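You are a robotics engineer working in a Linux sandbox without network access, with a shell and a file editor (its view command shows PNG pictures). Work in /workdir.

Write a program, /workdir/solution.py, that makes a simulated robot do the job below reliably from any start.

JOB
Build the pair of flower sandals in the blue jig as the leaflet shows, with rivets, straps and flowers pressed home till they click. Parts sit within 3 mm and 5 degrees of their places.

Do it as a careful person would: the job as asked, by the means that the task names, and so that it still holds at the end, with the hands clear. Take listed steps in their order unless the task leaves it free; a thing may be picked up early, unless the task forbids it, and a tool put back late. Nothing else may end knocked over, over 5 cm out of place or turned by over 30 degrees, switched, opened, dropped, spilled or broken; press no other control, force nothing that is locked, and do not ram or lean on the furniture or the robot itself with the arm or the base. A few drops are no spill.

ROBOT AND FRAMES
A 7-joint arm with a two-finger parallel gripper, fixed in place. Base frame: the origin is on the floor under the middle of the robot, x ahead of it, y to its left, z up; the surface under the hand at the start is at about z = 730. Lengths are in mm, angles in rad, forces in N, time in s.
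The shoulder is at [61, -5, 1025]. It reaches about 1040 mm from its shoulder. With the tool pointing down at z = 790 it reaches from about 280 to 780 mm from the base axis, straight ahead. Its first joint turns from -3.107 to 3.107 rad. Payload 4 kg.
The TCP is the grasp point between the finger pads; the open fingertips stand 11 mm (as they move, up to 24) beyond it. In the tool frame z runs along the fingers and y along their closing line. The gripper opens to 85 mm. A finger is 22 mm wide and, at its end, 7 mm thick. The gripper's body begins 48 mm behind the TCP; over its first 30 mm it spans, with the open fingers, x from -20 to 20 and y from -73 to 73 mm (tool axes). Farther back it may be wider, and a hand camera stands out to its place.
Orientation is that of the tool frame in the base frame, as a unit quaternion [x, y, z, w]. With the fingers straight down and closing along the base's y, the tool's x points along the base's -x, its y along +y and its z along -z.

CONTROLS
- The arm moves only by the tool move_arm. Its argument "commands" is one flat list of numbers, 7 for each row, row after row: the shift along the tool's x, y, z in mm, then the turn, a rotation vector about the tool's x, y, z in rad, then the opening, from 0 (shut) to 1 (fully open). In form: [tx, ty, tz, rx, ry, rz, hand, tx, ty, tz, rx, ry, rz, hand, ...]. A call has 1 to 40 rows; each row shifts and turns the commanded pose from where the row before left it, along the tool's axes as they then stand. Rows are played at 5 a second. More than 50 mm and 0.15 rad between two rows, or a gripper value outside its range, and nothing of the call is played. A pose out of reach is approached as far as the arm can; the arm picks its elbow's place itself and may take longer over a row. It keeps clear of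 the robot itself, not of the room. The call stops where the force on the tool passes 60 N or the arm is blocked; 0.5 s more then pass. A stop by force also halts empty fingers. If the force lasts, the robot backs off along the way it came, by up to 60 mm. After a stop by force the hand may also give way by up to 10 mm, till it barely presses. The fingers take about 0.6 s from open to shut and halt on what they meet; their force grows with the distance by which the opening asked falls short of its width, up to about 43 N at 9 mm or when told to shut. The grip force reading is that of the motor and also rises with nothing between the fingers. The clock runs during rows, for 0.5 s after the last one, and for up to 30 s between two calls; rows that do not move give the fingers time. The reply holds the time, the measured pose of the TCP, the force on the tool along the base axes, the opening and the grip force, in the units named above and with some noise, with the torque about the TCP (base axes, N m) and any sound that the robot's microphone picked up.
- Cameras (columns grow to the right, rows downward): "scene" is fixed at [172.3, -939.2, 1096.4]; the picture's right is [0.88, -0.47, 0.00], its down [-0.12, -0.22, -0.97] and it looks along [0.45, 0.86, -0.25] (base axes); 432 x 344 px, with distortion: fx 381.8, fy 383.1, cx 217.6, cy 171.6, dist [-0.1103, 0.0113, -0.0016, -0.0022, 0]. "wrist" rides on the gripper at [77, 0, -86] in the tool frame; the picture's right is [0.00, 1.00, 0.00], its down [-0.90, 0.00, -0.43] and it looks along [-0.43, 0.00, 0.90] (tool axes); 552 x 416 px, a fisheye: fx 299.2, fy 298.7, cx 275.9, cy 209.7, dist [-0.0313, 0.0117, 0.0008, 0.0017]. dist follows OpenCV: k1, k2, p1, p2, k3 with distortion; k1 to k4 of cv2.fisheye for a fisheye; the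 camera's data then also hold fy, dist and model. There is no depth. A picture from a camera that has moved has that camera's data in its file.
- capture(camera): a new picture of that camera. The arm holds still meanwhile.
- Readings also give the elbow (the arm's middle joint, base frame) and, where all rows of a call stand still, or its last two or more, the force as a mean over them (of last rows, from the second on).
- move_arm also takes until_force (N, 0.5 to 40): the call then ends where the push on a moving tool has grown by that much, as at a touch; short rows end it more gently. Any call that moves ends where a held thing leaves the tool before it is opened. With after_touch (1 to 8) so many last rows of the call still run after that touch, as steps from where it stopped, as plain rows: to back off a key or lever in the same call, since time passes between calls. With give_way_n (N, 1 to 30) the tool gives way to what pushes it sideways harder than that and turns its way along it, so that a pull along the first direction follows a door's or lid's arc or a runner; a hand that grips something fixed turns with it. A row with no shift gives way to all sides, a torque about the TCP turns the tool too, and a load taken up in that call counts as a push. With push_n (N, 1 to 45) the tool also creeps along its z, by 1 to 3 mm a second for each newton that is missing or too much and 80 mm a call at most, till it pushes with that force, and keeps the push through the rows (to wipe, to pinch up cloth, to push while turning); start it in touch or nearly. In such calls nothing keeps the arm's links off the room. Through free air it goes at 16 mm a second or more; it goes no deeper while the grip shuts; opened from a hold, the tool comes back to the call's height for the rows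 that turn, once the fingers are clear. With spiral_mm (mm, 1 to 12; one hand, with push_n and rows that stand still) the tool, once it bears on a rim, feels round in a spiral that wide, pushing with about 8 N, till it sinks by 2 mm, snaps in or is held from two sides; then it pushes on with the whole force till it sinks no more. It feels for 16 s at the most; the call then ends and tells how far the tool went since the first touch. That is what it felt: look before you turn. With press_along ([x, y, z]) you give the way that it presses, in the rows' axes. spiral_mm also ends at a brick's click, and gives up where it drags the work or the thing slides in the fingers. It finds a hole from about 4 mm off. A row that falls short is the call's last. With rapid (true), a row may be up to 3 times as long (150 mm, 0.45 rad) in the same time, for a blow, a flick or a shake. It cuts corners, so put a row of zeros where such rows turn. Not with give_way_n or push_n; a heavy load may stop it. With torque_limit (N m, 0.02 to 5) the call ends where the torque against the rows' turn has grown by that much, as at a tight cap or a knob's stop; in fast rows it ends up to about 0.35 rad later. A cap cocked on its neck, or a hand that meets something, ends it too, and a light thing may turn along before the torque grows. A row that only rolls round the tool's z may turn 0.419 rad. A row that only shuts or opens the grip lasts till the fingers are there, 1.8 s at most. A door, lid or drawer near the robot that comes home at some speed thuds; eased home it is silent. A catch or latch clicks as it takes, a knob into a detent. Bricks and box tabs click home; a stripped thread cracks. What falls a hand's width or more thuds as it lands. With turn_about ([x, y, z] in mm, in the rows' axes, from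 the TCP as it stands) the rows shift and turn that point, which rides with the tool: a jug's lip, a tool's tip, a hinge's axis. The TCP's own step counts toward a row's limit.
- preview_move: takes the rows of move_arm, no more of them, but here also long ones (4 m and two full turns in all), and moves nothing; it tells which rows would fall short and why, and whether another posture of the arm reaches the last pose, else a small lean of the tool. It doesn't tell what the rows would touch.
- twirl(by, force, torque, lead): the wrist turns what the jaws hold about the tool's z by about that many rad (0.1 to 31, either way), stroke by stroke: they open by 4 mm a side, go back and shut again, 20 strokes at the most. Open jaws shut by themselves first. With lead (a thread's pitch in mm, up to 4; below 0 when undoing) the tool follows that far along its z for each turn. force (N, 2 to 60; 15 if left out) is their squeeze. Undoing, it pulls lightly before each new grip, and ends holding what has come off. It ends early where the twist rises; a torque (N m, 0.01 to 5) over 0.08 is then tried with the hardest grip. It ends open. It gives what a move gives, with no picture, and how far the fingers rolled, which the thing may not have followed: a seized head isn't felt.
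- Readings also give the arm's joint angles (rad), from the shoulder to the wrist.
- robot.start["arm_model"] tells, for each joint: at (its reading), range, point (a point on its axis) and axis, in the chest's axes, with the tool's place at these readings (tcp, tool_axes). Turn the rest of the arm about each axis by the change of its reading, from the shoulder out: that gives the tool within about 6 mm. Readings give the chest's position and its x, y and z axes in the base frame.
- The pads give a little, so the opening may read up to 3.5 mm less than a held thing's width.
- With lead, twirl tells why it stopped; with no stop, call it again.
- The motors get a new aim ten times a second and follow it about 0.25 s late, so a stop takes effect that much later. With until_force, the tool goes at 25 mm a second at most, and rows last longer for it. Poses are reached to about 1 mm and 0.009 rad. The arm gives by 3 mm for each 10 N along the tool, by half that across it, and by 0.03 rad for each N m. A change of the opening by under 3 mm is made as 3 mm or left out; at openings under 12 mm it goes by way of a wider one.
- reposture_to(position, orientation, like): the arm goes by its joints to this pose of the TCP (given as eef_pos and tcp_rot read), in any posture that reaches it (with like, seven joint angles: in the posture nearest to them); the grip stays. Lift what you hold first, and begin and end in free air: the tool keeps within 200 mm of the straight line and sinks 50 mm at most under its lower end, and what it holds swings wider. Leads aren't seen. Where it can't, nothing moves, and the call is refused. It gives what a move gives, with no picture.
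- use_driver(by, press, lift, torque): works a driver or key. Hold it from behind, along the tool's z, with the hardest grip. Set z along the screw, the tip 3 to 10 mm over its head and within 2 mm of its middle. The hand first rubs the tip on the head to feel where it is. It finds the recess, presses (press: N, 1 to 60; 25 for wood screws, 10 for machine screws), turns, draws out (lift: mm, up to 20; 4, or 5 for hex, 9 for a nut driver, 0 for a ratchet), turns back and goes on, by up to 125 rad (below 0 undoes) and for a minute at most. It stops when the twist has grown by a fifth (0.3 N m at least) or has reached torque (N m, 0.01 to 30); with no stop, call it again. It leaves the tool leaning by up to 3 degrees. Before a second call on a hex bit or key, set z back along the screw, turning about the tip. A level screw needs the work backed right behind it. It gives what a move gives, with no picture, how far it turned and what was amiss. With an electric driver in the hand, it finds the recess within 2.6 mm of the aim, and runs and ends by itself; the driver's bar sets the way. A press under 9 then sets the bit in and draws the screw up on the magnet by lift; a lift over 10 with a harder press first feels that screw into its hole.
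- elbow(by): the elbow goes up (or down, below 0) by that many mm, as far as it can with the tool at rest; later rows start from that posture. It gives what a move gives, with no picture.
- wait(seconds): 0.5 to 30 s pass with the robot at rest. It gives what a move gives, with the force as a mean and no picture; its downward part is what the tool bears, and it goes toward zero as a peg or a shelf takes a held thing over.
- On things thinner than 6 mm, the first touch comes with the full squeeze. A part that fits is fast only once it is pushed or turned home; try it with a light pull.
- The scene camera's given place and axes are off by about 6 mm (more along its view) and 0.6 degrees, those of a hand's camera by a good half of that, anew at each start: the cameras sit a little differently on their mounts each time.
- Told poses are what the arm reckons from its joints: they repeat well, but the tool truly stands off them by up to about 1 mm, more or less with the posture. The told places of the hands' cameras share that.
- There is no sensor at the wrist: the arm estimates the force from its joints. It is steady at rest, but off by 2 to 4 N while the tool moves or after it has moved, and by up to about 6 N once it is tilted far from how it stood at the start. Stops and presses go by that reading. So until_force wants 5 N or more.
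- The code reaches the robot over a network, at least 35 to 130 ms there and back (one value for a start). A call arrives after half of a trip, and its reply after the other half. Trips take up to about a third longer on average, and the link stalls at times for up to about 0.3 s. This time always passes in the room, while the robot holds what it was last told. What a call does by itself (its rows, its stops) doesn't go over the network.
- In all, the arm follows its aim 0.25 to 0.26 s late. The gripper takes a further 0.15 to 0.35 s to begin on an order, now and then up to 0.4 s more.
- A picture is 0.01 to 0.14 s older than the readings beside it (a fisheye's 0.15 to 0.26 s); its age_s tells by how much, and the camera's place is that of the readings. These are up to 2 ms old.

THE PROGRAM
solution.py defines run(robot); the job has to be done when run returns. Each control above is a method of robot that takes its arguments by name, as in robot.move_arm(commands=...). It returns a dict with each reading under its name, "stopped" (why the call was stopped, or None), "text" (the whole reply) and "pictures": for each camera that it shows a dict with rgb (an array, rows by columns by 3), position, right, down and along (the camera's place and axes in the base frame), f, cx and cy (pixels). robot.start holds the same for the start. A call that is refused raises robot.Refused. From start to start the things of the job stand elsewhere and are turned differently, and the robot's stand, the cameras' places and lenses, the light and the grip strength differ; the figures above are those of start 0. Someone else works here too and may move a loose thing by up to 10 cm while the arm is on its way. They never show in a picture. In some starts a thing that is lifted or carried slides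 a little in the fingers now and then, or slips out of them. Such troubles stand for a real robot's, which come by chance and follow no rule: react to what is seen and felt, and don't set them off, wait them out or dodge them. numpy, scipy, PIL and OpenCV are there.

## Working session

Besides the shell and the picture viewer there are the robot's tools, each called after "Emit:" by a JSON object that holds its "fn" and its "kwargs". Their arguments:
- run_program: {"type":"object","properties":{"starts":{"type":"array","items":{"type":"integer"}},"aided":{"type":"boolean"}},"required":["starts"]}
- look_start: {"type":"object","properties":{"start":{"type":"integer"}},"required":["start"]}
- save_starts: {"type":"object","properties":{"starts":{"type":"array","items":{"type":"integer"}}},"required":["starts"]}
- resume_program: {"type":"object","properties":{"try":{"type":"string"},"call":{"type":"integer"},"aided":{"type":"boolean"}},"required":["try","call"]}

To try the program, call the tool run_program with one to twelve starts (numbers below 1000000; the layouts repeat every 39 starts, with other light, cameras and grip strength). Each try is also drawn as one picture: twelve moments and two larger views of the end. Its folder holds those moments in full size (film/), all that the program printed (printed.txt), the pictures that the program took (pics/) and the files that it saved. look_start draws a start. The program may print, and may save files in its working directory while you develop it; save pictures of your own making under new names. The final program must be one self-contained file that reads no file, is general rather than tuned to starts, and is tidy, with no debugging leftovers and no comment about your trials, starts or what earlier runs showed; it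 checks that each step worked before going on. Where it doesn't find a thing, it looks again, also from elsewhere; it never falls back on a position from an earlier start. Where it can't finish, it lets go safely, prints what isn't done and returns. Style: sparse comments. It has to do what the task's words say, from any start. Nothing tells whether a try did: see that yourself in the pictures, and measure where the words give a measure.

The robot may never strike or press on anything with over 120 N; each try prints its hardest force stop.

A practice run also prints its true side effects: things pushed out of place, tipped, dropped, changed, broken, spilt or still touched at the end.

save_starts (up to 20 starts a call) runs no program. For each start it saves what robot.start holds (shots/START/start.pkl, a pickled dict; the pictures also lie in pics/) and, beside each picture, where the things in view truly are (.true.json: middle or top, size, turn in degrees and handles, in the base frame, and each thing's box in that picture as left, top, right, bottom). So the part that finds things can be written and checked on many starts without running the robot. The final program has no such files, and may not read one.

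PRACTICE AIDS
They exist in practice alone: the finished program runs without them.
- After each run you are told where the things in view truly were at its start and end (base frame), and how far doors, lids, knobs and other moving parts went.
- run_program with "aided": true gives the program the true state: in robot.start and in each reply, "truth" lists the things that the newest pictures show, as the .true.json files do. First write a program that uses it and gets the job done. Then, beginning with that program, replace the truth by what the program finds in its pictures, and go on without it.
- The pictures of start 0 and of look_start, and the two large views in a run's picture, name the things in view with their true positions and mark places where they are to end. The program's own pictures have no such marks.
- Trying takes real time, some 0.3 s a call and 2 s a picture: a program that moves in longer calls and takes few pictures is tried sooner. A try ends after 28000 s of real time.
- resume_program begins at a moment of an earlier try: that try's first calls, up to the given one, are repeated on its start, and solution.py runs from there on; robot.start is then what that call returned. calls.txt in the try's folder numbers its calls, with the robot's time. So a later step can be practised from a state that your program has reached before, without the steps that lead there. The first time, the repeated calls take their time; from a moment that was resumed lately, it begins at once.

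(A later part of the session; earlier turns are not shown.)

```bash
cd /workdir && cat src/k_job.py
```

```text
# ---------------------------------------------------------------- the job

class GiveUp(Exception):
    pass


@dataclasses.dataclass
class Step:
    """One part to fit: its seat is given from the part below it, or from the jig if there is none."""
    name: str
    side: int
    below: str
    seat: tuple

    @property
    def key(self):
        return (self.name, self.side if (self.name, self.side) in MESHES else 0)

    def __str__(self):
        return f"{'left' if self.side > 0 else 'right'} {self.name}"


def leaflet():
    """The steps in their order."""
    seats = [('outsole', None, (*POCKET, 0)), ('midsole', 'outsole', (0, 0, LAYER)), ('footbed', 'midsole', (0, 0, LAYER)),
             ('cushion', 'footbed', (-POST, 0, LAYER)), ('rivet', 'footbed', (-POST, 0, LAYER + 4)),
             ('rivet', 'footbed', (POST, 0, LAYER)), *((name, 'footbed', (*slot[:2], 0)) for name, slot in SLOTS.items()),
             ('flower', 'toe strap', (0, 0, 33.4))]
    return [Step(name, side, below, (x, side * y, z)) for name, below, (x, y, z) in seats for side in (1, -1)]


def levelled(T, z):
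    return shift(T[0, 3], T[1, 3], z) @ turn(EZ, heading(T[:3, 0]))


class Job:
    def __init__(self, robot):
        self.arm = Pilot(robot)
        self.table = None
        self.built = {}

    # ---- looking

    def set_table(self, jig):
        self.table = self.arm.table = Table(jig)

    def find_work(self):
        """Finds the jig, feels its height and calibrates the camera on it."""
        arm = self.arm
        for x, y in ((640, 100), (580, -100), (580, 300), (700, 50), (520, 100)):
            self.set_table(shift(x - 70, y, JIG_TOP))
            arm.asked = arm.OPEN
            seen = find_jig(arm.view((x, y, JIG_TOP - 8), 380), (x - 260, y - 400), (x + 280, y + 400), 3, (0, -6, 6))
            if seen:
                self.set_table(levelled(seen.pose, JIG_TOP))
                place = self.table.origin
                views = [arm.view(place, *way) for way in ((230, 85, 5), (170, 0, -4), (230, -85, 5), (230, 0, 40), (270, 0, 12))]
                top = self.feel_jig()
                jig = None if top is None else calibrate(arm.lens, views, levelled(seen.pose, top))
                if jig is not None:
                    return self.set_table(jig)
        raise GiveUp('the jig was not found')

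    def feel_jig(self):
        arm = self.arm
        for x, side in ((-20, 1), (-20, -1), (20, 1)):
            p = apply(self.table.jig, (x, side * POCKET[1], 0))
            T = hand_pose(p + fingertip(0) * EZ, heading(p - arm.kin.shoulder))
            arm.asked = 0
            arm.travel(shift(z=22) @ T)
            touched = arm.lower(shift(z=-12) @ T, 2) > 2.5
            top = arm.tip[2]
            arm.rise(40)
            if touched and abs(top - p[2]) < 4 + 4 * (x > 0):
                return top
        return None

    def survey(self, wanted=None, distance=290, pitch=12):
        arm, origin = self.arm, self.table.origin
        arm.asked = arm.OPEN
        views = [arm.view(origin + (x, y, -8), distance, 0, pitch) for x, y in (
            (20, 130), (20, 390), (-170, 390), (-170, 130), (-170, -130), (-170, -390), (20, -390), (20, -130))]
        take_stock(self.table, views, origin[:2] - 999, origin[:2] + 999, wanted)

    def search(self, place, wanted, distance=250, radius=130):
        """Takes stock around the place."""
        arm = self.arm
        arm.asked = arm.OPEN
        place = np.r_[place[:2], self.table.board + 8]
        side = cross(EZ, unit(place - arm.kin.shoulder)) * radius * 0.4
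        views = [arm.view(place + offset, distance, 0, pitch) for offset, pitch in ((side, 5), (0, 32), (-side, 5))]
        take_stock(self.table, views, place[:2] - radius, place[:2] + radius, wanted)
        return views

    def renew(self, part, views):
        """Brings the part's pose up to date from close views."""
        seen = refit(self.table, part, views)
        if seen is None:
            self.table.loose.remove(part)
            self.table.mistakes.append(part)
            raise Trouble('the part is not where it was', part.centre)
        part.pose = seen.pose

    def measure_held(self, view):
        part = self.arm.held
        firm = Fit(part.mesh, part.pose, [view], [0.5, 0.7, 0.5, 0.015, 0.015, 0.04], (3, 2, 1.5, 1.2, 1, 1), riding=True)
        slides = [np.zeros(6)] + [np.r_[x, 0, z, 0, ry, 0] for x, z, ry in
                                  ((0, 5, 0), (5, 0, 0), (-5, 0, 0), (0, 0, 0.2), (0, 0, -0.2)) if firm.score < 0.65]
        slid = max((Fit(part.mesh, nudge(part.pose, d), [view], [4, 1, 4, 0.03, 0.2, 0.06], (6, 4, 3, 2, 1.5, 1.2, 1, 1), riding=True)
                    for d in slides), key=lambda fit: fit.score)
        best = slid if slid.score > firm.score + (0.05 if part.mesh.radius < 20 else -0.02) else firm
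        if best.score > 0.4:
            part.pose = best.pose
        return best.score > 0.4

    def measure_work(self, view, step):
        """Brings the jig and the part below the step's seat up to date."""
        arm, table = self.arm, self.table
        held = [(arm.held.mesh, view.tool @ arm.held.pose)] if arm.held else []
        fit = Fit(JIG, table.jig, [view], [2, 2, 0.6, 0.004, 0.004, 0.02], (5, 3, 2, 1.5, 1.2, 1), screens=held + table.screens(table.jig[:3, 3]))
        if fit.score < 0.4:
            return False
        table.move_jig(levelled(fit.pose, (fit.pose[2, 3] + table.origin[2]) / 2))
        below = self.built.get((step.below, step.side))
        if below:
            fit = Fit(below.mesh, below.pose, [view], [0.5, 0.5, 0.3, 0.003, 0.003, 0.008], (2, 1.5, 1.2, 1),
                      screens=held + table.screens(below.centre, below))
            if fit.score > 0.45 and fit.share > 0.3:
                below.pose = levelled(fit.pose, below.pose[2, 3])
        return True

    def refind_jig(self):
        jig = self.table.jig
        for yaw in (0, 60, -60):
            view = self.arm.view(jig[:3, 3], 300, yaw, 0)
            seen = find_jig(view, jig[:2, 3] - 230, jig[:2, 3] + 230, 3, heading(jig[:3, 0]) + np.arange(-30, 31, 5))
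            if seen:
                return self.table.move_jig(levelled(seen.pose, self.table.origin[2]))

    def seat(self, step):
        below = self.built.get((step.below, step.side))
        return (below.pose if below else self.table.jig) @ shift(*step.seat)

    # ---- handling

    def pick(self, part, move, planner):
        """Looks from two sides and takes the part. False if the grasp has to be planned anew."""
        arm = self.arm
        arm.asked = min(move.width + 2 * move.gap + 6 * move.rough, arm.OPEN)
        tool = part.pose @ move.grasp
        above = arm.raised([shift(z=30) @ tool], 14)[0]
        aside = arm.raised([above @ shift(x, y) for x, y in ((-55, 0), (-25, 45), (-25, -45), (15, 50), (15, -50), (0, 0))], 16)
        cost = arm.kin.postures(aside)[1] + 0.3 * np.arange(len(aside)) + (aside[:, 2, 3] - above[2, 3]) / 15
        views = []
        for T in (aside[cost.argmin()], above):
            arm.travel(T, tool)
            views.append(arm.look())
        self.renew(part, views)
        planned, tool = tool, part.pose @ move.grasp
        clear = planner.room.hand(tool[None], move.width, move.gap)[0]
        if clear < -1.2 or apart(planned, tool)[1] > 8 or arm.kin.follow(tool, arm.joints, 0.05) is None:
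            return False
        arm.run([shift(z=above[2, 3] - planned[2, 3]) @ tool])
        height = arm.lower(tool, force=6 if tool[2, 2] < -0.9 else 8)
        if height > 3:
            raise Trouble('the fingers met something', part.centre)
        if arm.reading['stopped']:
            arm.rise(0.6)
        arm.take(part, move)
        arm.rise(14, 7)
        arm.check_hold()
        return True

    def put_aside(self, move):
        """Sets the held part down on the board."""
        arm = self.arm
        tool = move.target @ inv(arm.held.pose)
        arm.travel(shift(z=14) @ tool, tool)
        if not move.rough and self.measure_held(arm.look()):
            better = move.target @ inv(arm.held.pose)
            if Room(self.table).hand(better[None], arm.opening, TIGHT_GAP)[0] > -3 and arm.kin.follow(better, arm.joints) is not None:
                tool = better
                arm.run([shift(z=10) @ tool])
        arm.lower(shift(z=-8) @ tool, 3, 6 if tool[2, 2] < -0.9 else 8)
        part = arm.release(move.gap + 1)
        part.pose = part.turned(part.to_rest())
        part.pose = shift(*part.centre[:2], self.table.board) @ grounded(part.mesh, part.pose)
        self.table.loose.insert(0, part)

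    def put_back(self):
        """Sets the held part down, as it can't be fitted in this hold."""
        arm = self.arm
        planner = Planner(arm.kin, self.table, Part(arm.held.key, arm.tool @ arm.held.pose))
        move = planner.set_aside([(0, inv(arm.held.pose), arm.opening)])
        if move is None:
            raise GiveUp('there is no room to set a part down')
        self.put_aside(move)

    def insert(self, step, move):
        """Brings the held part onto its seat. Returns the seat, or None if the part is still in the hand."""
        arm, part = self.arm, self.arm.held
        kind, spin = part.kind, inv(self.seat(step)) @ move.target
        spin[:3, 3] = 0
        for x, y in ((0, 0), (0, 0), (0.9, 0), (-0.9, 0), (0, 0.9), (0, -0.9)):
            tool = self.seat(step) @ spin @ inv(part.pose)
            arm.travel(shift(z=kind.entry + 8) @ tool, tool)
            view = arm.look()
            if not self.measure_held(view):
                return None
            if not self.measure_work(view, step):
                self.refind_jig()
                continue
            seat = self.seat(step) @ spin
            tool = seat @ inv(part.pose)
            if (Room(self.table).hand((shift(z=kind.short) @ tool)[None], arm.free_width, TIGHT_GAP)[0] < -1.2
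                    or arm.kin.follow(tool, arm.joints, 0.05) is None):
                return None
            arm.settle(shift(*seat[:3, :2] @ (x, y)) @ shift(z=kind.entry + 2.5) @ tool)
            end = -1.5 if kind.clicks else kind.short - 0.5
            height = arm.lower(shift(z=end - kind.entry - 2.5) @ arm.aim, 2) + end
            if height < kind.entry - 1.2 or not arm.reading['stopped']:
                if height > kind.short + 2:
                    arm.lower(shift(z=end - height) @ arm.aim, 2, 11)
                return seat
            arm.rise(8)
        return None

    def is_seated(self, step, part, seat, slack):
        """Looks whether the part sits on its seat, up to slack too high, and notes its pose."""
        view = self.arm.look()
        before = self.table.jig
        self.measure_work(view, step)
        moved = self.table.jig @ inv(before)
        seat = moved @ seat
        fit = Fit(part.mesh, shift(z=1) @ seat, [view], [2, 2, 1.5, 0.04, 0.04, 0.04], (4, 3, 2, 1.5, 1.2, 1), screens=self.table.screens(seat[:3, 3], part))
        d = gap(seat, fit.pose)
        good = fit.score > 0.45 and np.hypot(d[0], d[1]) < 2.5 and d[2] < slack and np.degrees(np.linalg.norm(d[3:])) < 1.5 + 1.3 * slack
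        part.pose = levelled(fit.pose, seat[2, 3]) if part.key[1] and good else seat
        return good

    def press(self, part, spot, force):
        """Presses on the part with the fingertips; returns how far above its place it is then."""
        arm = self.arm
        *point, opening = spot
        p = apply(part.pose, point)
        arm.asked = opening
        yaws = heading(part.pose[:3, 0]) + np.arange(0, 360, 180 if opening else 30)
        ways = np.array(list(itertools.product(yaws, (0, 5, -5, 10, -10, 16, -16))))
        tools = np.array([hand_pose(p, *way) @ shift(z=-fingertip(opening)) for way in ways])
        cost = (arm.kin.postures(shift(z=-4) @ tools)[1] + arm.kin.postures(shift(z=20) @ tools)[1] + np.abs(ways[:, 1]) / 4
                + (1 - tools[:, :3, 0] @ arm.tool[:3, 0]) * 2 + 99 * (Room(self.table, part).hand(tools, opening, 0) < 1.5))
        tool = tools[cost.argmin()]
        arm.grip(opening)
        arm.travel(shift(z=9) @ tool, tool)
        arm.settle(shift(z=6) @ tool, 0.6, 2)
        height = arm.lower(shift(z=-25) @ arm.aim, 5 if force > 20 else 2, min(force, 40)) - 19
        if force > 40 and not arm.snapped:
            arm.run([shift(z=-0.3 * force) @ arm.tool], 2)
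        arm.run([shift(z=25) @ tool], 15)
        return height

    def finish(self, step, seat, gap):
        """Lets go of the part on its seat and presses it home."""
        arm, table = self.arm, self.table
        part = arm.release(gap)
        kind = part.kind
        table.fitted.append(part)
        part.pose = seat
        if self.is_seated(step, part, seat, 5 if kind.clicks else 1.5):
            if not kind.clicks or arm.snapped:
                return part
        elif kind.clicks or not self.is_seated(step, part, part.pose, 6):
            table.fitted.remove(part)
            raise Trouble('the part is not on its seat', part.centre)
        for force, spot in itertools.product((40, 50) if kind.clicks else (12, 20), kind.presses):
            height = self.press(part, spot, force)
            if arm.snapped and kind.clicks and abs(height) < 2.5:
                return part
            if not kind.clicks and abs(height) < 1.5:
                arm.grip(60)
                if self.is_seated(step, part, part.pose, 2):
                    return part
        table.fitted.remove(part)
        raise Trouble('the part did not go home', part.centre)

    def drag(self, part, tool, way):
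        arm = self.arm
        arm.asked = 0
        arm.travel(shift(z=18) @ tool, tool)
        if arm.lower(shift(z=-7) @ tool, 2.5, 7) > 1.5:
            arm.run([shift(*way) @ arm.aim], 8, push_n=10, press_along=(-arm.aim[2, :3]).tolist())
        arm.rise(35)
        self.table.loose.remove(part)
        self.search(part.centre + 0.8 * way, part.key)

    def try_step(self, step, shunned):
        """One try at a step, or one move toward it. True once the part is fitted."""
        arm, table = self.arm, self.table
        for distance, pitch in ((290, 12), (240, 25), (340, 0)):
            if not any(p.key == step.key for p in table.loose):
                self.survey(step.key, distance, pitch)
        parts = [p for p in table.loose if p.key == step.key]
        if not parts:
            raise GiveUp(f'no {step.name} was found')
        for part in parts:
            planner = Planner(arm.kin, table, part, shunned)
            move = planner.plan(self.seat(step))
            if move:
                break
        else:
            part = parts[0]
            if not part.inspected:
                part.inspected = True
                views = self.search(part.centre, step.key, 200, 90)
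                if part in table.loose:
                    self.renew(part, views)
                return False
            planner = Planner(arm.kin, table, part, shunned)
            move, pull = planner.set_aside(planner.holds()), planner.drag()
            if pull and (move is None or (bool(part.key[1]) + len(shunned)) % 2):
                self.drag(part, *pull)
                return False
            if move is None:
                raise GiveUp(f'the {step.name} is out of reach')
        shunned.append(move.grasp)
        if not self.pick(part, move, planner):
            return False
        if not move.final:
            self.put_aside(move)
            shunned.pop()
            return False
        arm.snapped = False
        seat = self.insert(step, move)
        if seat is None:
            self.put_back()
            return False
        self.built[step.name, step.side] = self.finish(step, seat, TIGHT_GAP + 1)
        return True

    def recover(self, step, trouble):
        arm = self.arm
        if arm.held:
            return self.put_back()
        arm.grip(min(arm.opening + 8, arm.OPEN))
        arm.rise(40)
        self.search(trouble.place, step.key)

    def do(self, step):
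        seat = self.seat(step)[:3, 3]
        self.table.loose.sort(key=lambda p: np.linalg.norm(p.centre - seat))
        shunned, trouble = [], None
        for _ in range(24):
            try:
                if trouble:
                    self.recover(step, trouble)
                trouble = None
                if self.try_step(step, shunned):
                    return
            except Trouble as new:
                trouble = new
        raise GiveUp(f'the {step} could not be fitted')

    def stand_clear(self):
        arm = self.arm
        if arm.held:
            arm.run([shift(z=self.table.bench - arm.tip[2]) @ arm.aim], 5, until_force=6)
            arm.release()
        arm.rise(120)


def run(robot):
    job, steps = Job(robot), leaflet()
    try:
        job.find_work()
        job.survey()
        while steps:
            job.do(steps[0])
            steps.pop(0)
    except (GiveUp, Trouble) as why:
        print(f"Stopped: {why}. Not done: {', '.join(map(str, steps))}.")
    job.stand_clear()
```

```bash
cd /workdir && cat src/a_geom.py src/b_mesh.py src/c_view.py src/d_fit.py
```

```text
"""Builds the pair of flower sandals in the jig, guided by the hand camera."""
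import copy
import dataclasses
import functools
import itertools

import cv2
import numpy as np
from scipy import ndimage
from scipy.interpolate import CubicSpline
from scipy.optimize import least_squares
from scipy.spatial.transform import Rotation

EX, EY, EZ = np.eye(3)


# ---------------------------------------------------------------- poses

def unit(v):
    v = np.asarray(v, float)
    return v / np.maximum(np.linalg.norm(v, axis=-1, keepdims=True), 1e-12)


def cross(a, b):
    return a[..., [1, 2, 0]] * b[..., [2, 0, 1]] - a[..., [2, 0, 1]] * b[..., [1, 2, 0]]


def rotation(w):
    angle = np.sqrt(np.dot(w, w))
    if angle < 1e-12:
        return np.eye(3)
    x, y, z = np.asarray(w) / angle
    K = np.array([[0, -z, y], [z, 0, -x], [-y, x, 0]])
    return np.eye(3) + np.sin(angle) * K + (1 - np.cos(angle)) * K @ K


def rotations(axis, angles):
    K = np.cross(np.eye(3), axis)
    angles = np.asarray(angles, float)[..., None, None]
    return np.eye(3) + np.sin(angles) * K + (1 - np.cos(angles)) * (K @ K)


def rotvec(R):
    return Rotation.from_matrix(R).as_rotvec()


def pose(p=(0, 0, 0), R=None):
    T = np.eye(4)
    T[:3, 3] = p
    if R is not None:
        T[:3, :3] = R
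    return T


def shift(x=0.0, y=0.0, z=0.0):
    return pose((x, y, z))


def turn(axis, degrees):
    return pose(R=rotation(np.radians(degrees) * np.asarray(axis, float)))


def inv(T):
    return pose(-T[:3, :3].T @ T[:3, 3], T[:3, :3].T)


def apply(T, P):
    return np.asarray(P, float) @ T[:3, :3].T + T[:3, 3]


def nudge(T, d):
    """T shifted by d[:3] and turned about its own origin by d[3:], in outer axes."""
    return pose(T[:3, 3] + d[:3], rotation(d[3:]) @ T[:3, :3])


def gap(A, B):
    """The nudge that takes A to B."""
    return np.r_[B[:3, 3] - A[:3, 3], rotvec(B[:3, :3] @ A[:3, :3].T)]


def apart(A, B):
    d = gap(A, B)
    return np.linalg.norm(d[:3]), np.degrees(np.linalg.norm(d[3:]))


def heading(v):
    return np.degrees(np.arctan2(v[1], v[0]))


def tilt(T):
    return np.degrees(np.arccos(np.clip(T[2, 2], -1, 1)))


def bearing(degrees):
    return np.array([np.cos(np.radians(degrees)), np.sin(np.radians(degrees)), 0.0])


# ---------------------------------------------------------------- meshes

class Mesh:
    """Triangles, with points along the edges that can show in a picture."""

    def __init__(self, solids, spacing=2.0, marks=()):
        verts, tris, edges, count = [], [], [], 0
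        for rings, caps in solids:
            rings = np.asarray(rings, float)
            n, m = rings.shape[:2]
            index = count + np.arange(n * m).reshape(n, m)
            verts += [rings.reshape(-1, 3), rings[[0, -1]].mean(1)]
            count += n * m + 2
            faces = [(index[i, j], index[i, (j + 1) % m], index[i + 1, (j + 1) % m], index[i + 1, j])
                     for i in range(n - 1) for j in range(m)]
            if caps:
                faces += [(index[0, (j + 1) % m], index[0, j], count - 2) for j in range(m)]
                faces += [(index[-1, j], index[-1, (j + 1) % m], count - 1) for j in range(m)]
            V = np.vstack(verts)
            sides = {}
            for f in faces:
                normal = unit(cross(V[f[2]] - V[f[0]], V[f[-1]] - V[f[1]]) if len(f) == 4
                              else cross(V[f[1]] - V[f[0]], V[f[2]] - V[f[0]]))
                tris += [(f[0], f[k], f[k + 1]) for k in range(1, len(f) - 1)]
                for a, b in zip(f, f[1:] + f[:1]):
                    sides.setdefault((min(a, b), max(a, b)), []).append((a, b, normal))
            edges += [(*s[0], s[1][2]) for s in sides.values() if len(s) == 2 and s[0][2] @ s[1][2] < 0.9999]
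        for loop in marks:
            loop = np.asarray(loop, float)
            verts.append(loop)
            for j in range(len(loop)):
                a, b = (j + 1) % len(loop), j
                edges.append((count + a, count + b, EZ, unit(cross(loop[b] - loop[a], -EZ))))
            count += len(loop)
        self.V, self.tris, self.spacing = np.vstack(verts), np.array(tris), spacing
        a, b, n1, n2 = (np.array(c) for c in zip(*edges))
        length = np.linalg.norm(self.V[b] - self.V[a], axis=1)
        reps = np.maximum(1, np.round(length / spacing)).astype(int)
        pick = np.repeat(np.arange(len(a)), reps)
        self.a, self.b, self.n1, self.n2 = a[pick], b[pick], n1[pick], n2[pick]
        self.along = np.concatenate([(np.arange(r) + 0.5) / r for r in reps])[:, None]
        self.weight = np.minimum(1, (length / reps)[pick] / spacing)
        self.sharp = np.sum(self.n1 * self.n2, 1) < 0.5
        self.P = self.V[self.a] * (1 - self.along) + self.V[self.b] * self.along
        self.tangent = unit(self.V[self.b] - self.V[self.a])
        self.centre = (self.V.min(0) + self.V.max(0)) / 2
        self.radius = np.linalg.norm(self.V - self.centre, axis=1).max()

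    def surface(self):
        """Points spread over the faces, about one to the square millimetre."""
        A, B, C = (self.V[self.tris[:, k]] for k in range(3))
        total = np.cumsum(np.linalg.norm(cross(B - A, C - A), axis=1) / 2)
        n = np.arange(int(total[-1]))
        face = np.searchsorted(total, n)
        u, v = np.sqrt(n * 0.7548777 % 1)[:, None], (n * 0.5698403 % 1)[:, None]
        return np.vstack([A[face] * (1 - u) + u * (B[face] * v + C[face] * (1 - v)), self.P])

    def narrowed(self, share):
        mesh, scale = copy.copy(self), np.array([1, share, 1])
        mesh.V, mesh.P, mesh.tangent = self.V * scale, self.P * scale, unit(self.tangent * scale)
        mesh.n1, mesh.n2 = unit(self.n1 / scale), unit(self.n2 / scale)
        return mesh

    def hides(self, eye, P, slack=0.6):
        """Which of the points lie behind the mesh as seen from eye, all in its own frame."""
        A, B, C = (self.V[self.tris[:, k]] - eye for k in range(3))
        N = cross(B - A, C - A)
        depth = np.sum(N * A, 1)
        front = depth < 0
        A, B, C, N, depth = A[front], B[front], C[front], N[front], depth[front]
        D = P - eye
        D = (D * (1 - slack / np.linalg.norm(D, axis=1, keepdims=True))).T
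        inside = (cross(A, B) @ D <= 0) & (cross(B, C) @ D <= 0) & (cross(C, A) @ D <= 0)
        return np.any(inside & (N @ D < depth[:, None]), 0)

    def edges_from(self, eye):
        """Indices of the edge points seen from eye, and for each whether its first face shows."""
        D = unit(eye - self.P)
        f1, f2 = np.sum(D * self.n1, 1), np.sum(D * self.n2, 1)
        index = np.flatnonzero((f1 * f2 < 0) | (self.sharp & (f1 + f2 > 0)))
        index = index[~self.hides(eye, self.P[index])]
        return index, f1[index], f2[index]

    def brighter_side(self, index, f1, f2, up):
        """+1 where the first face should be the brighter side of an edge, -1 for the second, 0 if unclear."""
        lit = [np.where(f > 0.1, np.maximum(n[index] @ up, 0), 0) for f, n in ((f1, self.n1), (f2, self.n2))]
        return np.where(np.abs(lit[0] - lit[1]) > 0.45, np.sign(lit[0] - lit[1]), 0)


def ring(xy, z):
    return np.c_[xy, np.full(len(xy), z)]


def circle(radius, at=(0, 0), n=20):
    t = np.arange(n) * 2 * np.pi / n
    return np.c_[np.cos(t), np.sin(t)] * radius + at


def rectangle(x, y, length, width):
    return np.array([[1, -1], [1, 1], [-1, 1], [-1, -1]]) * (length / 2, width / 2) + (x, y)


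def prism(xy, z0, z1):
    return [ring(xy, z0), ring(xy, z1)], True


def lathe(profile, at=(0, 0), n=20):
    return [ring(circle(r, at, n), z) for r, z in profile], True


def smooth(points, n, closed=True):
    points = np.asarray(points, float)
    if closed:
        points = np.vstack([points, points[:1]])
    s = np.r_[0, np.cumsum(np.linalg.norm(np.diff(points, axis=0), axis=1))]
    curve = CubicSpline(s, points, bc_type='periodic' if closed else 'natural')
    return curve(np.linspace(0, s[-1], n, endpoint=not closed))


def normals(xy, closed=True):
    t = unit(np.roll(xy, -1, 0) - np.roll(xy, 1, 0) if closed else np.gradient(xy, axis=0))
    return np.c_[t[:, 1], -t[:, 0]]


def mirrored(xy, side):
    return xy if side > 0 else (xy * (1, -1))[::-1]


# ---------------------------------------------------------------- pictures

class View:
    """A picture of the hand camera, with the tool's pose at that moment."""

    def __init__(self, picture, lens, opening):
        self.lens = lens
        self.focal = np.array([picture['f'], picture['fy']])
        self.centre = np.array([picture['cx'], picture['cy']])
        self.dist = np.asarray(picture['dist'], float)
        self.tool = lens.told(picture) @ inv(lens.mount)
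        self.opening = opening
        self.rgb = cv2.GaussianBlur(np.asarray(picture['rgb'], np.float32), (0, 0), 0.6)
        self.size = np.array(self.rgb.shape[1::-1])
        self.free = self._free_of_hand()

    @property
    def camera(self):
        return self.tool @ self.lens.mount @ self.lens.error

    def _pixels(self, C):
        r = np.hypot(C[..., 0], C[..., 1]) + 1e-9
        t = np.arctan2(r, C[..., 2])
        k, t2 = self.dist, t * t
        scale = t * (1 + t2 * (k[0] + t2 * (k[1] + t2 * (k[2] + t2 * k[3])))) / r
        return C[..., :2] * scale[..., None] * self.focal + self.centre

    def project(self, P):
        return self._pixels(apply(inv(self.camera), P))

    def _free_of_hand(self):
        """For each pixel: 0 shows nothing, 1 only what is between the fingers, 2 anything."""
        free = np.zeros(self.size[::-1], np.uint8)
        cv2.circle(free, tuple(int(c) for c in self.centre), int(1.02 * self.focal[0]), 2, -1)
        to_camera = inv(self.lens.mount @ self.lens.error)
        for box, level in hand_outline(self.opening):
            corners = self._pixels(apply(to_camera, box))
            cv2.fillConvexPoly(free, cv2.convexHull(np.round(corners).astype(np.int32)), level)
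        return cv2.erode(free, np.ones((5, 5), np.uint8), borderValue=0)

    def shows(self, uv, level=2):
        u, v = np.moveaxis(np.clip(np.round(uv), 0, self.size - 1).astype(int), -1, 0)
        return self.free[v, u] >= level

    def level(self, P):
        Q = apply(inv(self.tool), P)
        between = (np.abs(Q[:, 1]) < self.opening / 2 + 0.5) & (Q[:, 0] > -13) & (Q[:, 2] < fingertip(self.opening) + 12)
        return np.where(between, 1, 2)

    @property
    def eye(self):
        return self.camera[:3, 3]

    def sample(self, uv):
        flat = uv.reshape(-1, 2).astype(np.float32)
        n = len(flat)
        flat = np.vstack([flat, np.zeros((-n % 512 + 512, 2), np.float32)]).reshape(-1, 512, 2)
        out = cv2.remap(self.rgb, flat, None, cv2.INTER_LINEAR, borderMode=cv2.BORDER_REPLICATE)
        return out.reshape(-1, 3)[:n].reshape(*uv.shape[:-1], 3)


class Lens:
    """Where the hand camera sits on the tool: as told, and the error found by calibration."""

    def __init__(self, start):
        tool = pose(start['eef_pos'], Rotation.from_quat(start['tcp_rot']).as_matrix())
        self.mount = inv(tool) @ self.told(start['pictures']['wrist'])
        self.error = np.eye(4)

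    @staticmethod
    def told(picture):
        axes = np.array([picture['right'], picture['down'], picture['along']], float).T
        return pose(picture['position'], Rotation.from_matrix(axes).as_matrix())


def box_points(x, y, z, n=4):
    return np.array(list(itertools.product(*(np.linspace(*r, n) for r in (x, y, z)))))


def fingertip(opening):
    """How far the fingertips stand beyond the TCP."""
    return np.interp(opening, [0, 8.4, 21.3, 42.1, 64, 85.3], [24, 24, 23.4, 21.2, 17.2, 11])


def hand_outline(opening):
    h, tip = opening / 2, fingertip(opening)
    boxes = []
    for s in (1, -1):
        boxes += [(box_points((-11, 11), (s * h, s * (h + 7.5)), (tip - 38, tip - 1)), 1),
                  (box_points((-8, 8), (s * (h + 6), s * (h + 14)), (tip - 45, tip - 7)), 1),
                  (box_points((-13, 13), (s * h, s * (h + 21)), (tip - 70, tip - 42)), 1),
                  (np.vstack([box_points((-13, 13), (s * (h + 12), s * (h + 31)), (tip - 60, tip - 48)),
                              box_points((-13, 13), (s * 14, s * (h / 2 + 50)), (-78, -68))]), 1)]
    return boxes + [(box_points((-20, 20), (-38, 38), (-78, -60), 7), 0)]


# ---------------------------------------------------------------- fitting edges

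class Sight:
    """The edge points of a posed mesh that one view shows."""

    def __init__(self, view, mesh, T, screens=()):
        eye = apply(inv(T), view.eye)
        index, f1, f2 = mesh.edges_from(eye)
        P = apply(T, mesh.P[index])
        level = view.level(P)
        keep = view.shows(view.project(P), level)
        for other, U in screens:
            keep &= ~other.hides(apply(inv(U), view.eye), apply(inv(U), P))
        self.share = mesh.weight[index][keep].sum() / max(mesh.weight[index].sum(), 1e-6)
        self.view, self.mesh, self.index, self.level = view, mesh, index[keep], level[keep, None]
        self.lit = mesh.brighter_side(index, f1, f2, T[2, :3])[keep]
        ray = unit(eye - mesh.P[self.index])
        self.weight = mesh.weight[self.index] * np.linalg.norm(cross(ray, mesh.tangent[self.index]), axis=1)

    def _lay(self, T):
        """Places, pixels, pixel normals (away from the first face) and their gradients."""
        P = apply(T, self.mesh.P[self.index])
        uv = self.view.project(P[None] + 0.1 * np.vstack([np.zeros(3), np.eye(3)])[:, None])
        J = (uv[1:] - uv[0]) / 0.1
        t = unit(np.einsum('knc,nk->nc', J, self.mesh.tangent[self.index] @ T[:3, :3].T))
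        n = np.c_[-t[:, 1], t[:, 0]]
        return P, uv[0], n, np.einsum('knc,nc->nk', J, n)

    def _profile(self, uv, n, reach):
        """Edge strength (0 to 1) and raw slope across each point, every half pixel."""
        steps = np.arange(-2 * reach - 2, 2 * reach + 3) / 2
        spots = uv[:, None] + steps[None, :, None] * n[:, None]
        side = 0.8 * np.c_[n[:, 1], -n[:, 0]][:, None]
        colour = (self.view.sample(spots + side) + self.view.sample(spots - side)) / 2
        change = colour[:, 4:] - colour[:, :-4]
        slope = np.linalg.norm(change, axis=2)
        level = np.linalg.norm(colour[:, 4:] + colour[:, :-4], axis=2) / 2
        contrast = slope / (0.1 * np.minimum(level, 220) + 7)
        wrong_way = (change[..., 0] + change[..., 2]) * self.lit[:, None] > 0
        strength = contrast ** 2 / (1 + contrast ** 2) * np.where(wrong_way, 0.3, 1)
        return strength * self.view.shows(spots[:, 2:-2], self.level), slope, steps[2:-2]

    def measure(self, T, sigma):
        P, uv, n, grad = self._lay(T)
        strength, slope, steps = self._profile(uv, n, int(np.ceil(2.5 * sigma + 1)))
        a, b, c = slope[:, :-2], slope[:, 1:-1], slope[:, 2:]
        offset = steps[1:-1] + 0.25 * np.clip((a - c) / np.minimum(a - 2 * b + c, -1e-6), -1, 1)
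        merit = strength[:, 1:-1] * ((b >= a) & (b > c)) * np.exp(-0.5 * (offset / sigma) ** 2)
        best = merit.argmax(1)
        rows = np.arange(len(best))
        return P, grad, offset[rows, best], merit[rows, best]


class Fit:
    """Refines the pose T of a mesh against views; spread is how far it may lie from T (mm, rad).

    A riding pose is in the tool's frame. The score is the share of the expected outline that is there."""

    def __init__(self, mesh, T, views, spread, sigmas=(4, 3, 2, 1.5, 1.2, 1), prior=None, screens=(), riding=False):
        prior = T if prior is None else prior
        stiff = np.diag(1 / np.asarray(spread, float) ** 2) if np.ndim(spread) == 1 else np.linalg.inv(spread)
        frames = [v.tool if riding else np.eye(4) for v in views]
        sights, self.info = [], np.zeros((6, 6))
        for k, sigma in enumerate(sigmas):
            if k % 2 == 0:
                sights = [(Sight(v, mesh, F @ T, screens), F) for v, F in zip(views, frames)]
                sights = [(s, F) for s, F in sights if len(s.index) > 3]
            for _ in range(2):
                self.info, pull = np.zeros((6, 6)), stiff @ gap(T, prior)
                for sight, F in sights:
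                    P, grad, offset, merit = sight.measure(F @ T, sigma)
                    grad, P = grad @ F[:3, :3], apply(inv(F), P)
                    J = np.c_[grad, cross(P - T[:3, 3], grad)]
                    w = merit * sight.weight / sigma ** 2
                    self.info += J.T @ (J * w[:, None])
                    pull += J.T @ (w * offset)
                T = nudge(T, np.linalg.solve(self.info + stiff, pull))
        total = sum(s.weight.sum() for s, _ in sights) + 1e-6
        self.pose = T
        self.score = sum(s.measure(F @ T, 1.2)[3] @ s.weight for s, F in sights) / total
        self.share = max([s.share for s, _ in sights], default=0)
        self.length = total * mesh.spacing / max(sum(s.share for s, _ in sights), 0.3)


# ---------------------------------------------------------------- searching

class Template:
    """The edges that a mesh resting as given shows from above, with the direction in which they brighten."""

    def __init__(self, mesh, rest, symmetry=360, count=70):
        self.mesh, self.rest = mesh, rest
        index, f1, f2 = mesh.edges_from(apply(inv(self.rest), (0, 0, 400)))
        lit = mesh.brighter_side(index, f1, f2, rest[2, :3])
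        tangent = mesh.tangent[index] @ rest[:3, :3].T
        weight = mesh.weight[index] * np.hypot(tangent[:, 0], tangent[:, 1]) * np.abs(lit)
        total = np.cumsum(weight)
        count = min(count, int(total[-1]))
        pick = np.searchsorted(total, (np.arange(count) + 0.5) * total[-1] / count)
        self.points = apply(self.rest, mesh.P[index[pick]])
        self.angles = np.arctan2(tangent[pick, 1], tangent[pick, 0]) + lit[pick] * np.pi / 2
        self.yaws = np.linspace(0, symmetry, int(np.ceil(np.radians(symmetry) * mesh.radius / 5)), endpoint=False)


class Relief:
    """Edge strength by direction on level planes, averaged over views: the planes that things reach stay sharp."""
    BINS, STEP = 16, 4.0

    def __init__(self, views, low, high, cell=2.0):
        self.views, self.low, self.cell = views, np.asarray(low, float), cell
        x, y = (np.arange(a, b, cell) for a, b in zip(low, high))
        self.xy = np.stack(np.meshgrid(x, y, indexing='ij'), -1)
        self.layers = {}

    def layer(self, z):
        k = int(round(z / self.STEP))
        if k not in self.layers:
            P = np.dstack([self.xy, np.full(self.xy.shape[:2], k * self.STEP)])
            total, weights = np.zeros((self.BINS, *P.shape[:2]), np.float32), np.zeros(P.shape[:2], np.float32)
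            for view in self.views:
                uv, ray = view.project(P), view.eye - P
                far = np.linalg.norm(ray, axis=2)
                weight = ndimage.minimum_filter(view.shows(uv), 3) * (np.maximum(ray[..., 2], 0) / far) ** 4 * (200 / far) ** 2
                if weight.any():
                    box = ndimage.find_objects((weight > 0).astype(np.uint8))[0]
                    sharp = view.focal[0] / np.min(far) * self.cell
                    total[(slice(None), *box)] += self._responses(view, uv[box], sharp) * weight[box].astype(np.float32)
                    weights += weight
            self.layers[k] = (total / (weights + 0.02) * 255).astype(np.uint8)
        return self.layers[k]

    def _responses(self, view, uv, pixels):
        red = cv2.GaussianBlur(np.ascontiguousarray(view.rgb[..., 0]), (0, 0), 0.25 * pixels)
        level = np.log(cv2.remap(red, uv.astype(np.float32), None, cv2.INTER_LINEAR) + 25)
        gx, gy = cv2.Sobel(level, -1, 0, 1) / 4, cv2.Sobel(level, -1, 1, 0) / 4
        square = gx * gx + gy * gy + 1e-9
        strength, size = square / (square + 0.15 ** 2), np.sqrt(square)
        out = []
        for angle in np.arange(self.BINS) * 2 * np.pi / self.BINS:
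            along = np.maximum((gx * float(np.cos(angle)) + gy * float(np.sin(angle))) / size, 0) ** 2
            response = strength * along * along
            out.append(cv2.addWeighted(cv2.dilate(response, np.ones((3, 3))), 0.6, response, 0.4, 0))
        return np.array(out)

    def _scan(self, template, floor, box, yaws):
        """The best match of the template at each cell of the box, and the yaw that gives it."""
        start, stop = np.array([(b.start, b.stop) for b in box]).T
        best, turned = 0, np.zeros(stop - start, np.float32)
        for yaw in yaws:
            P = apply(turn(EZ, yaw), template.points)
            bins = np.round((template.angles + np.radians(yaw)) * self.BINS / (2 * np.pi)).astype(int) % self.BINS
            steps = np.round(P[:, :2] / self.cell).astype(int)
            total = np.zeros(stop - start, np.uint16)
            for (i, j), (k, m), z, b in zip((start + steps).tolist(), (stop + steps).tolist(), P[:, 2], bins):
                source = self.layer(floor + z)[b, max(i, 0):max(k, 0), max(j, 0):max(m, 0)]
                i, j = max(-i, 0), max(-j, 0)
                total[i:i + source.shape[0], j:j + source.shape[1]] += source
            turned[total > best] = yaw
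            best = np.maximum(best, total)
        return best / (255 * len(template.points)), turned

    def matches(self, template, floor, allowed, least, most, yaws=None):
        """The best separate matches among the allowed cells, as (strength, pose)."""
        if not allowed.any():
            return []
        box = ndimage.find_objects(allowed.astype(np.uint8))[0]
        strength, turned = self._scan(template, floor, box, template.yaws if yaws is None else yaws)
        strength *= allowed[box]
        size = int(0.6 * template.mesh.radius / self.cell) * 2 + 1
        peaks = np.argwhere((strength >= ndimage.maximum_filter(strength, size)) & (strength > least))
        peaks = sorted(map(tuple, peaks), key=lambda p: -strength[p])[:most]
        return [(strength[p], shift(*self.xy[box][p], floor) @ turn(EZ, turned[p]) @ template.rest) for p in peaks]
```

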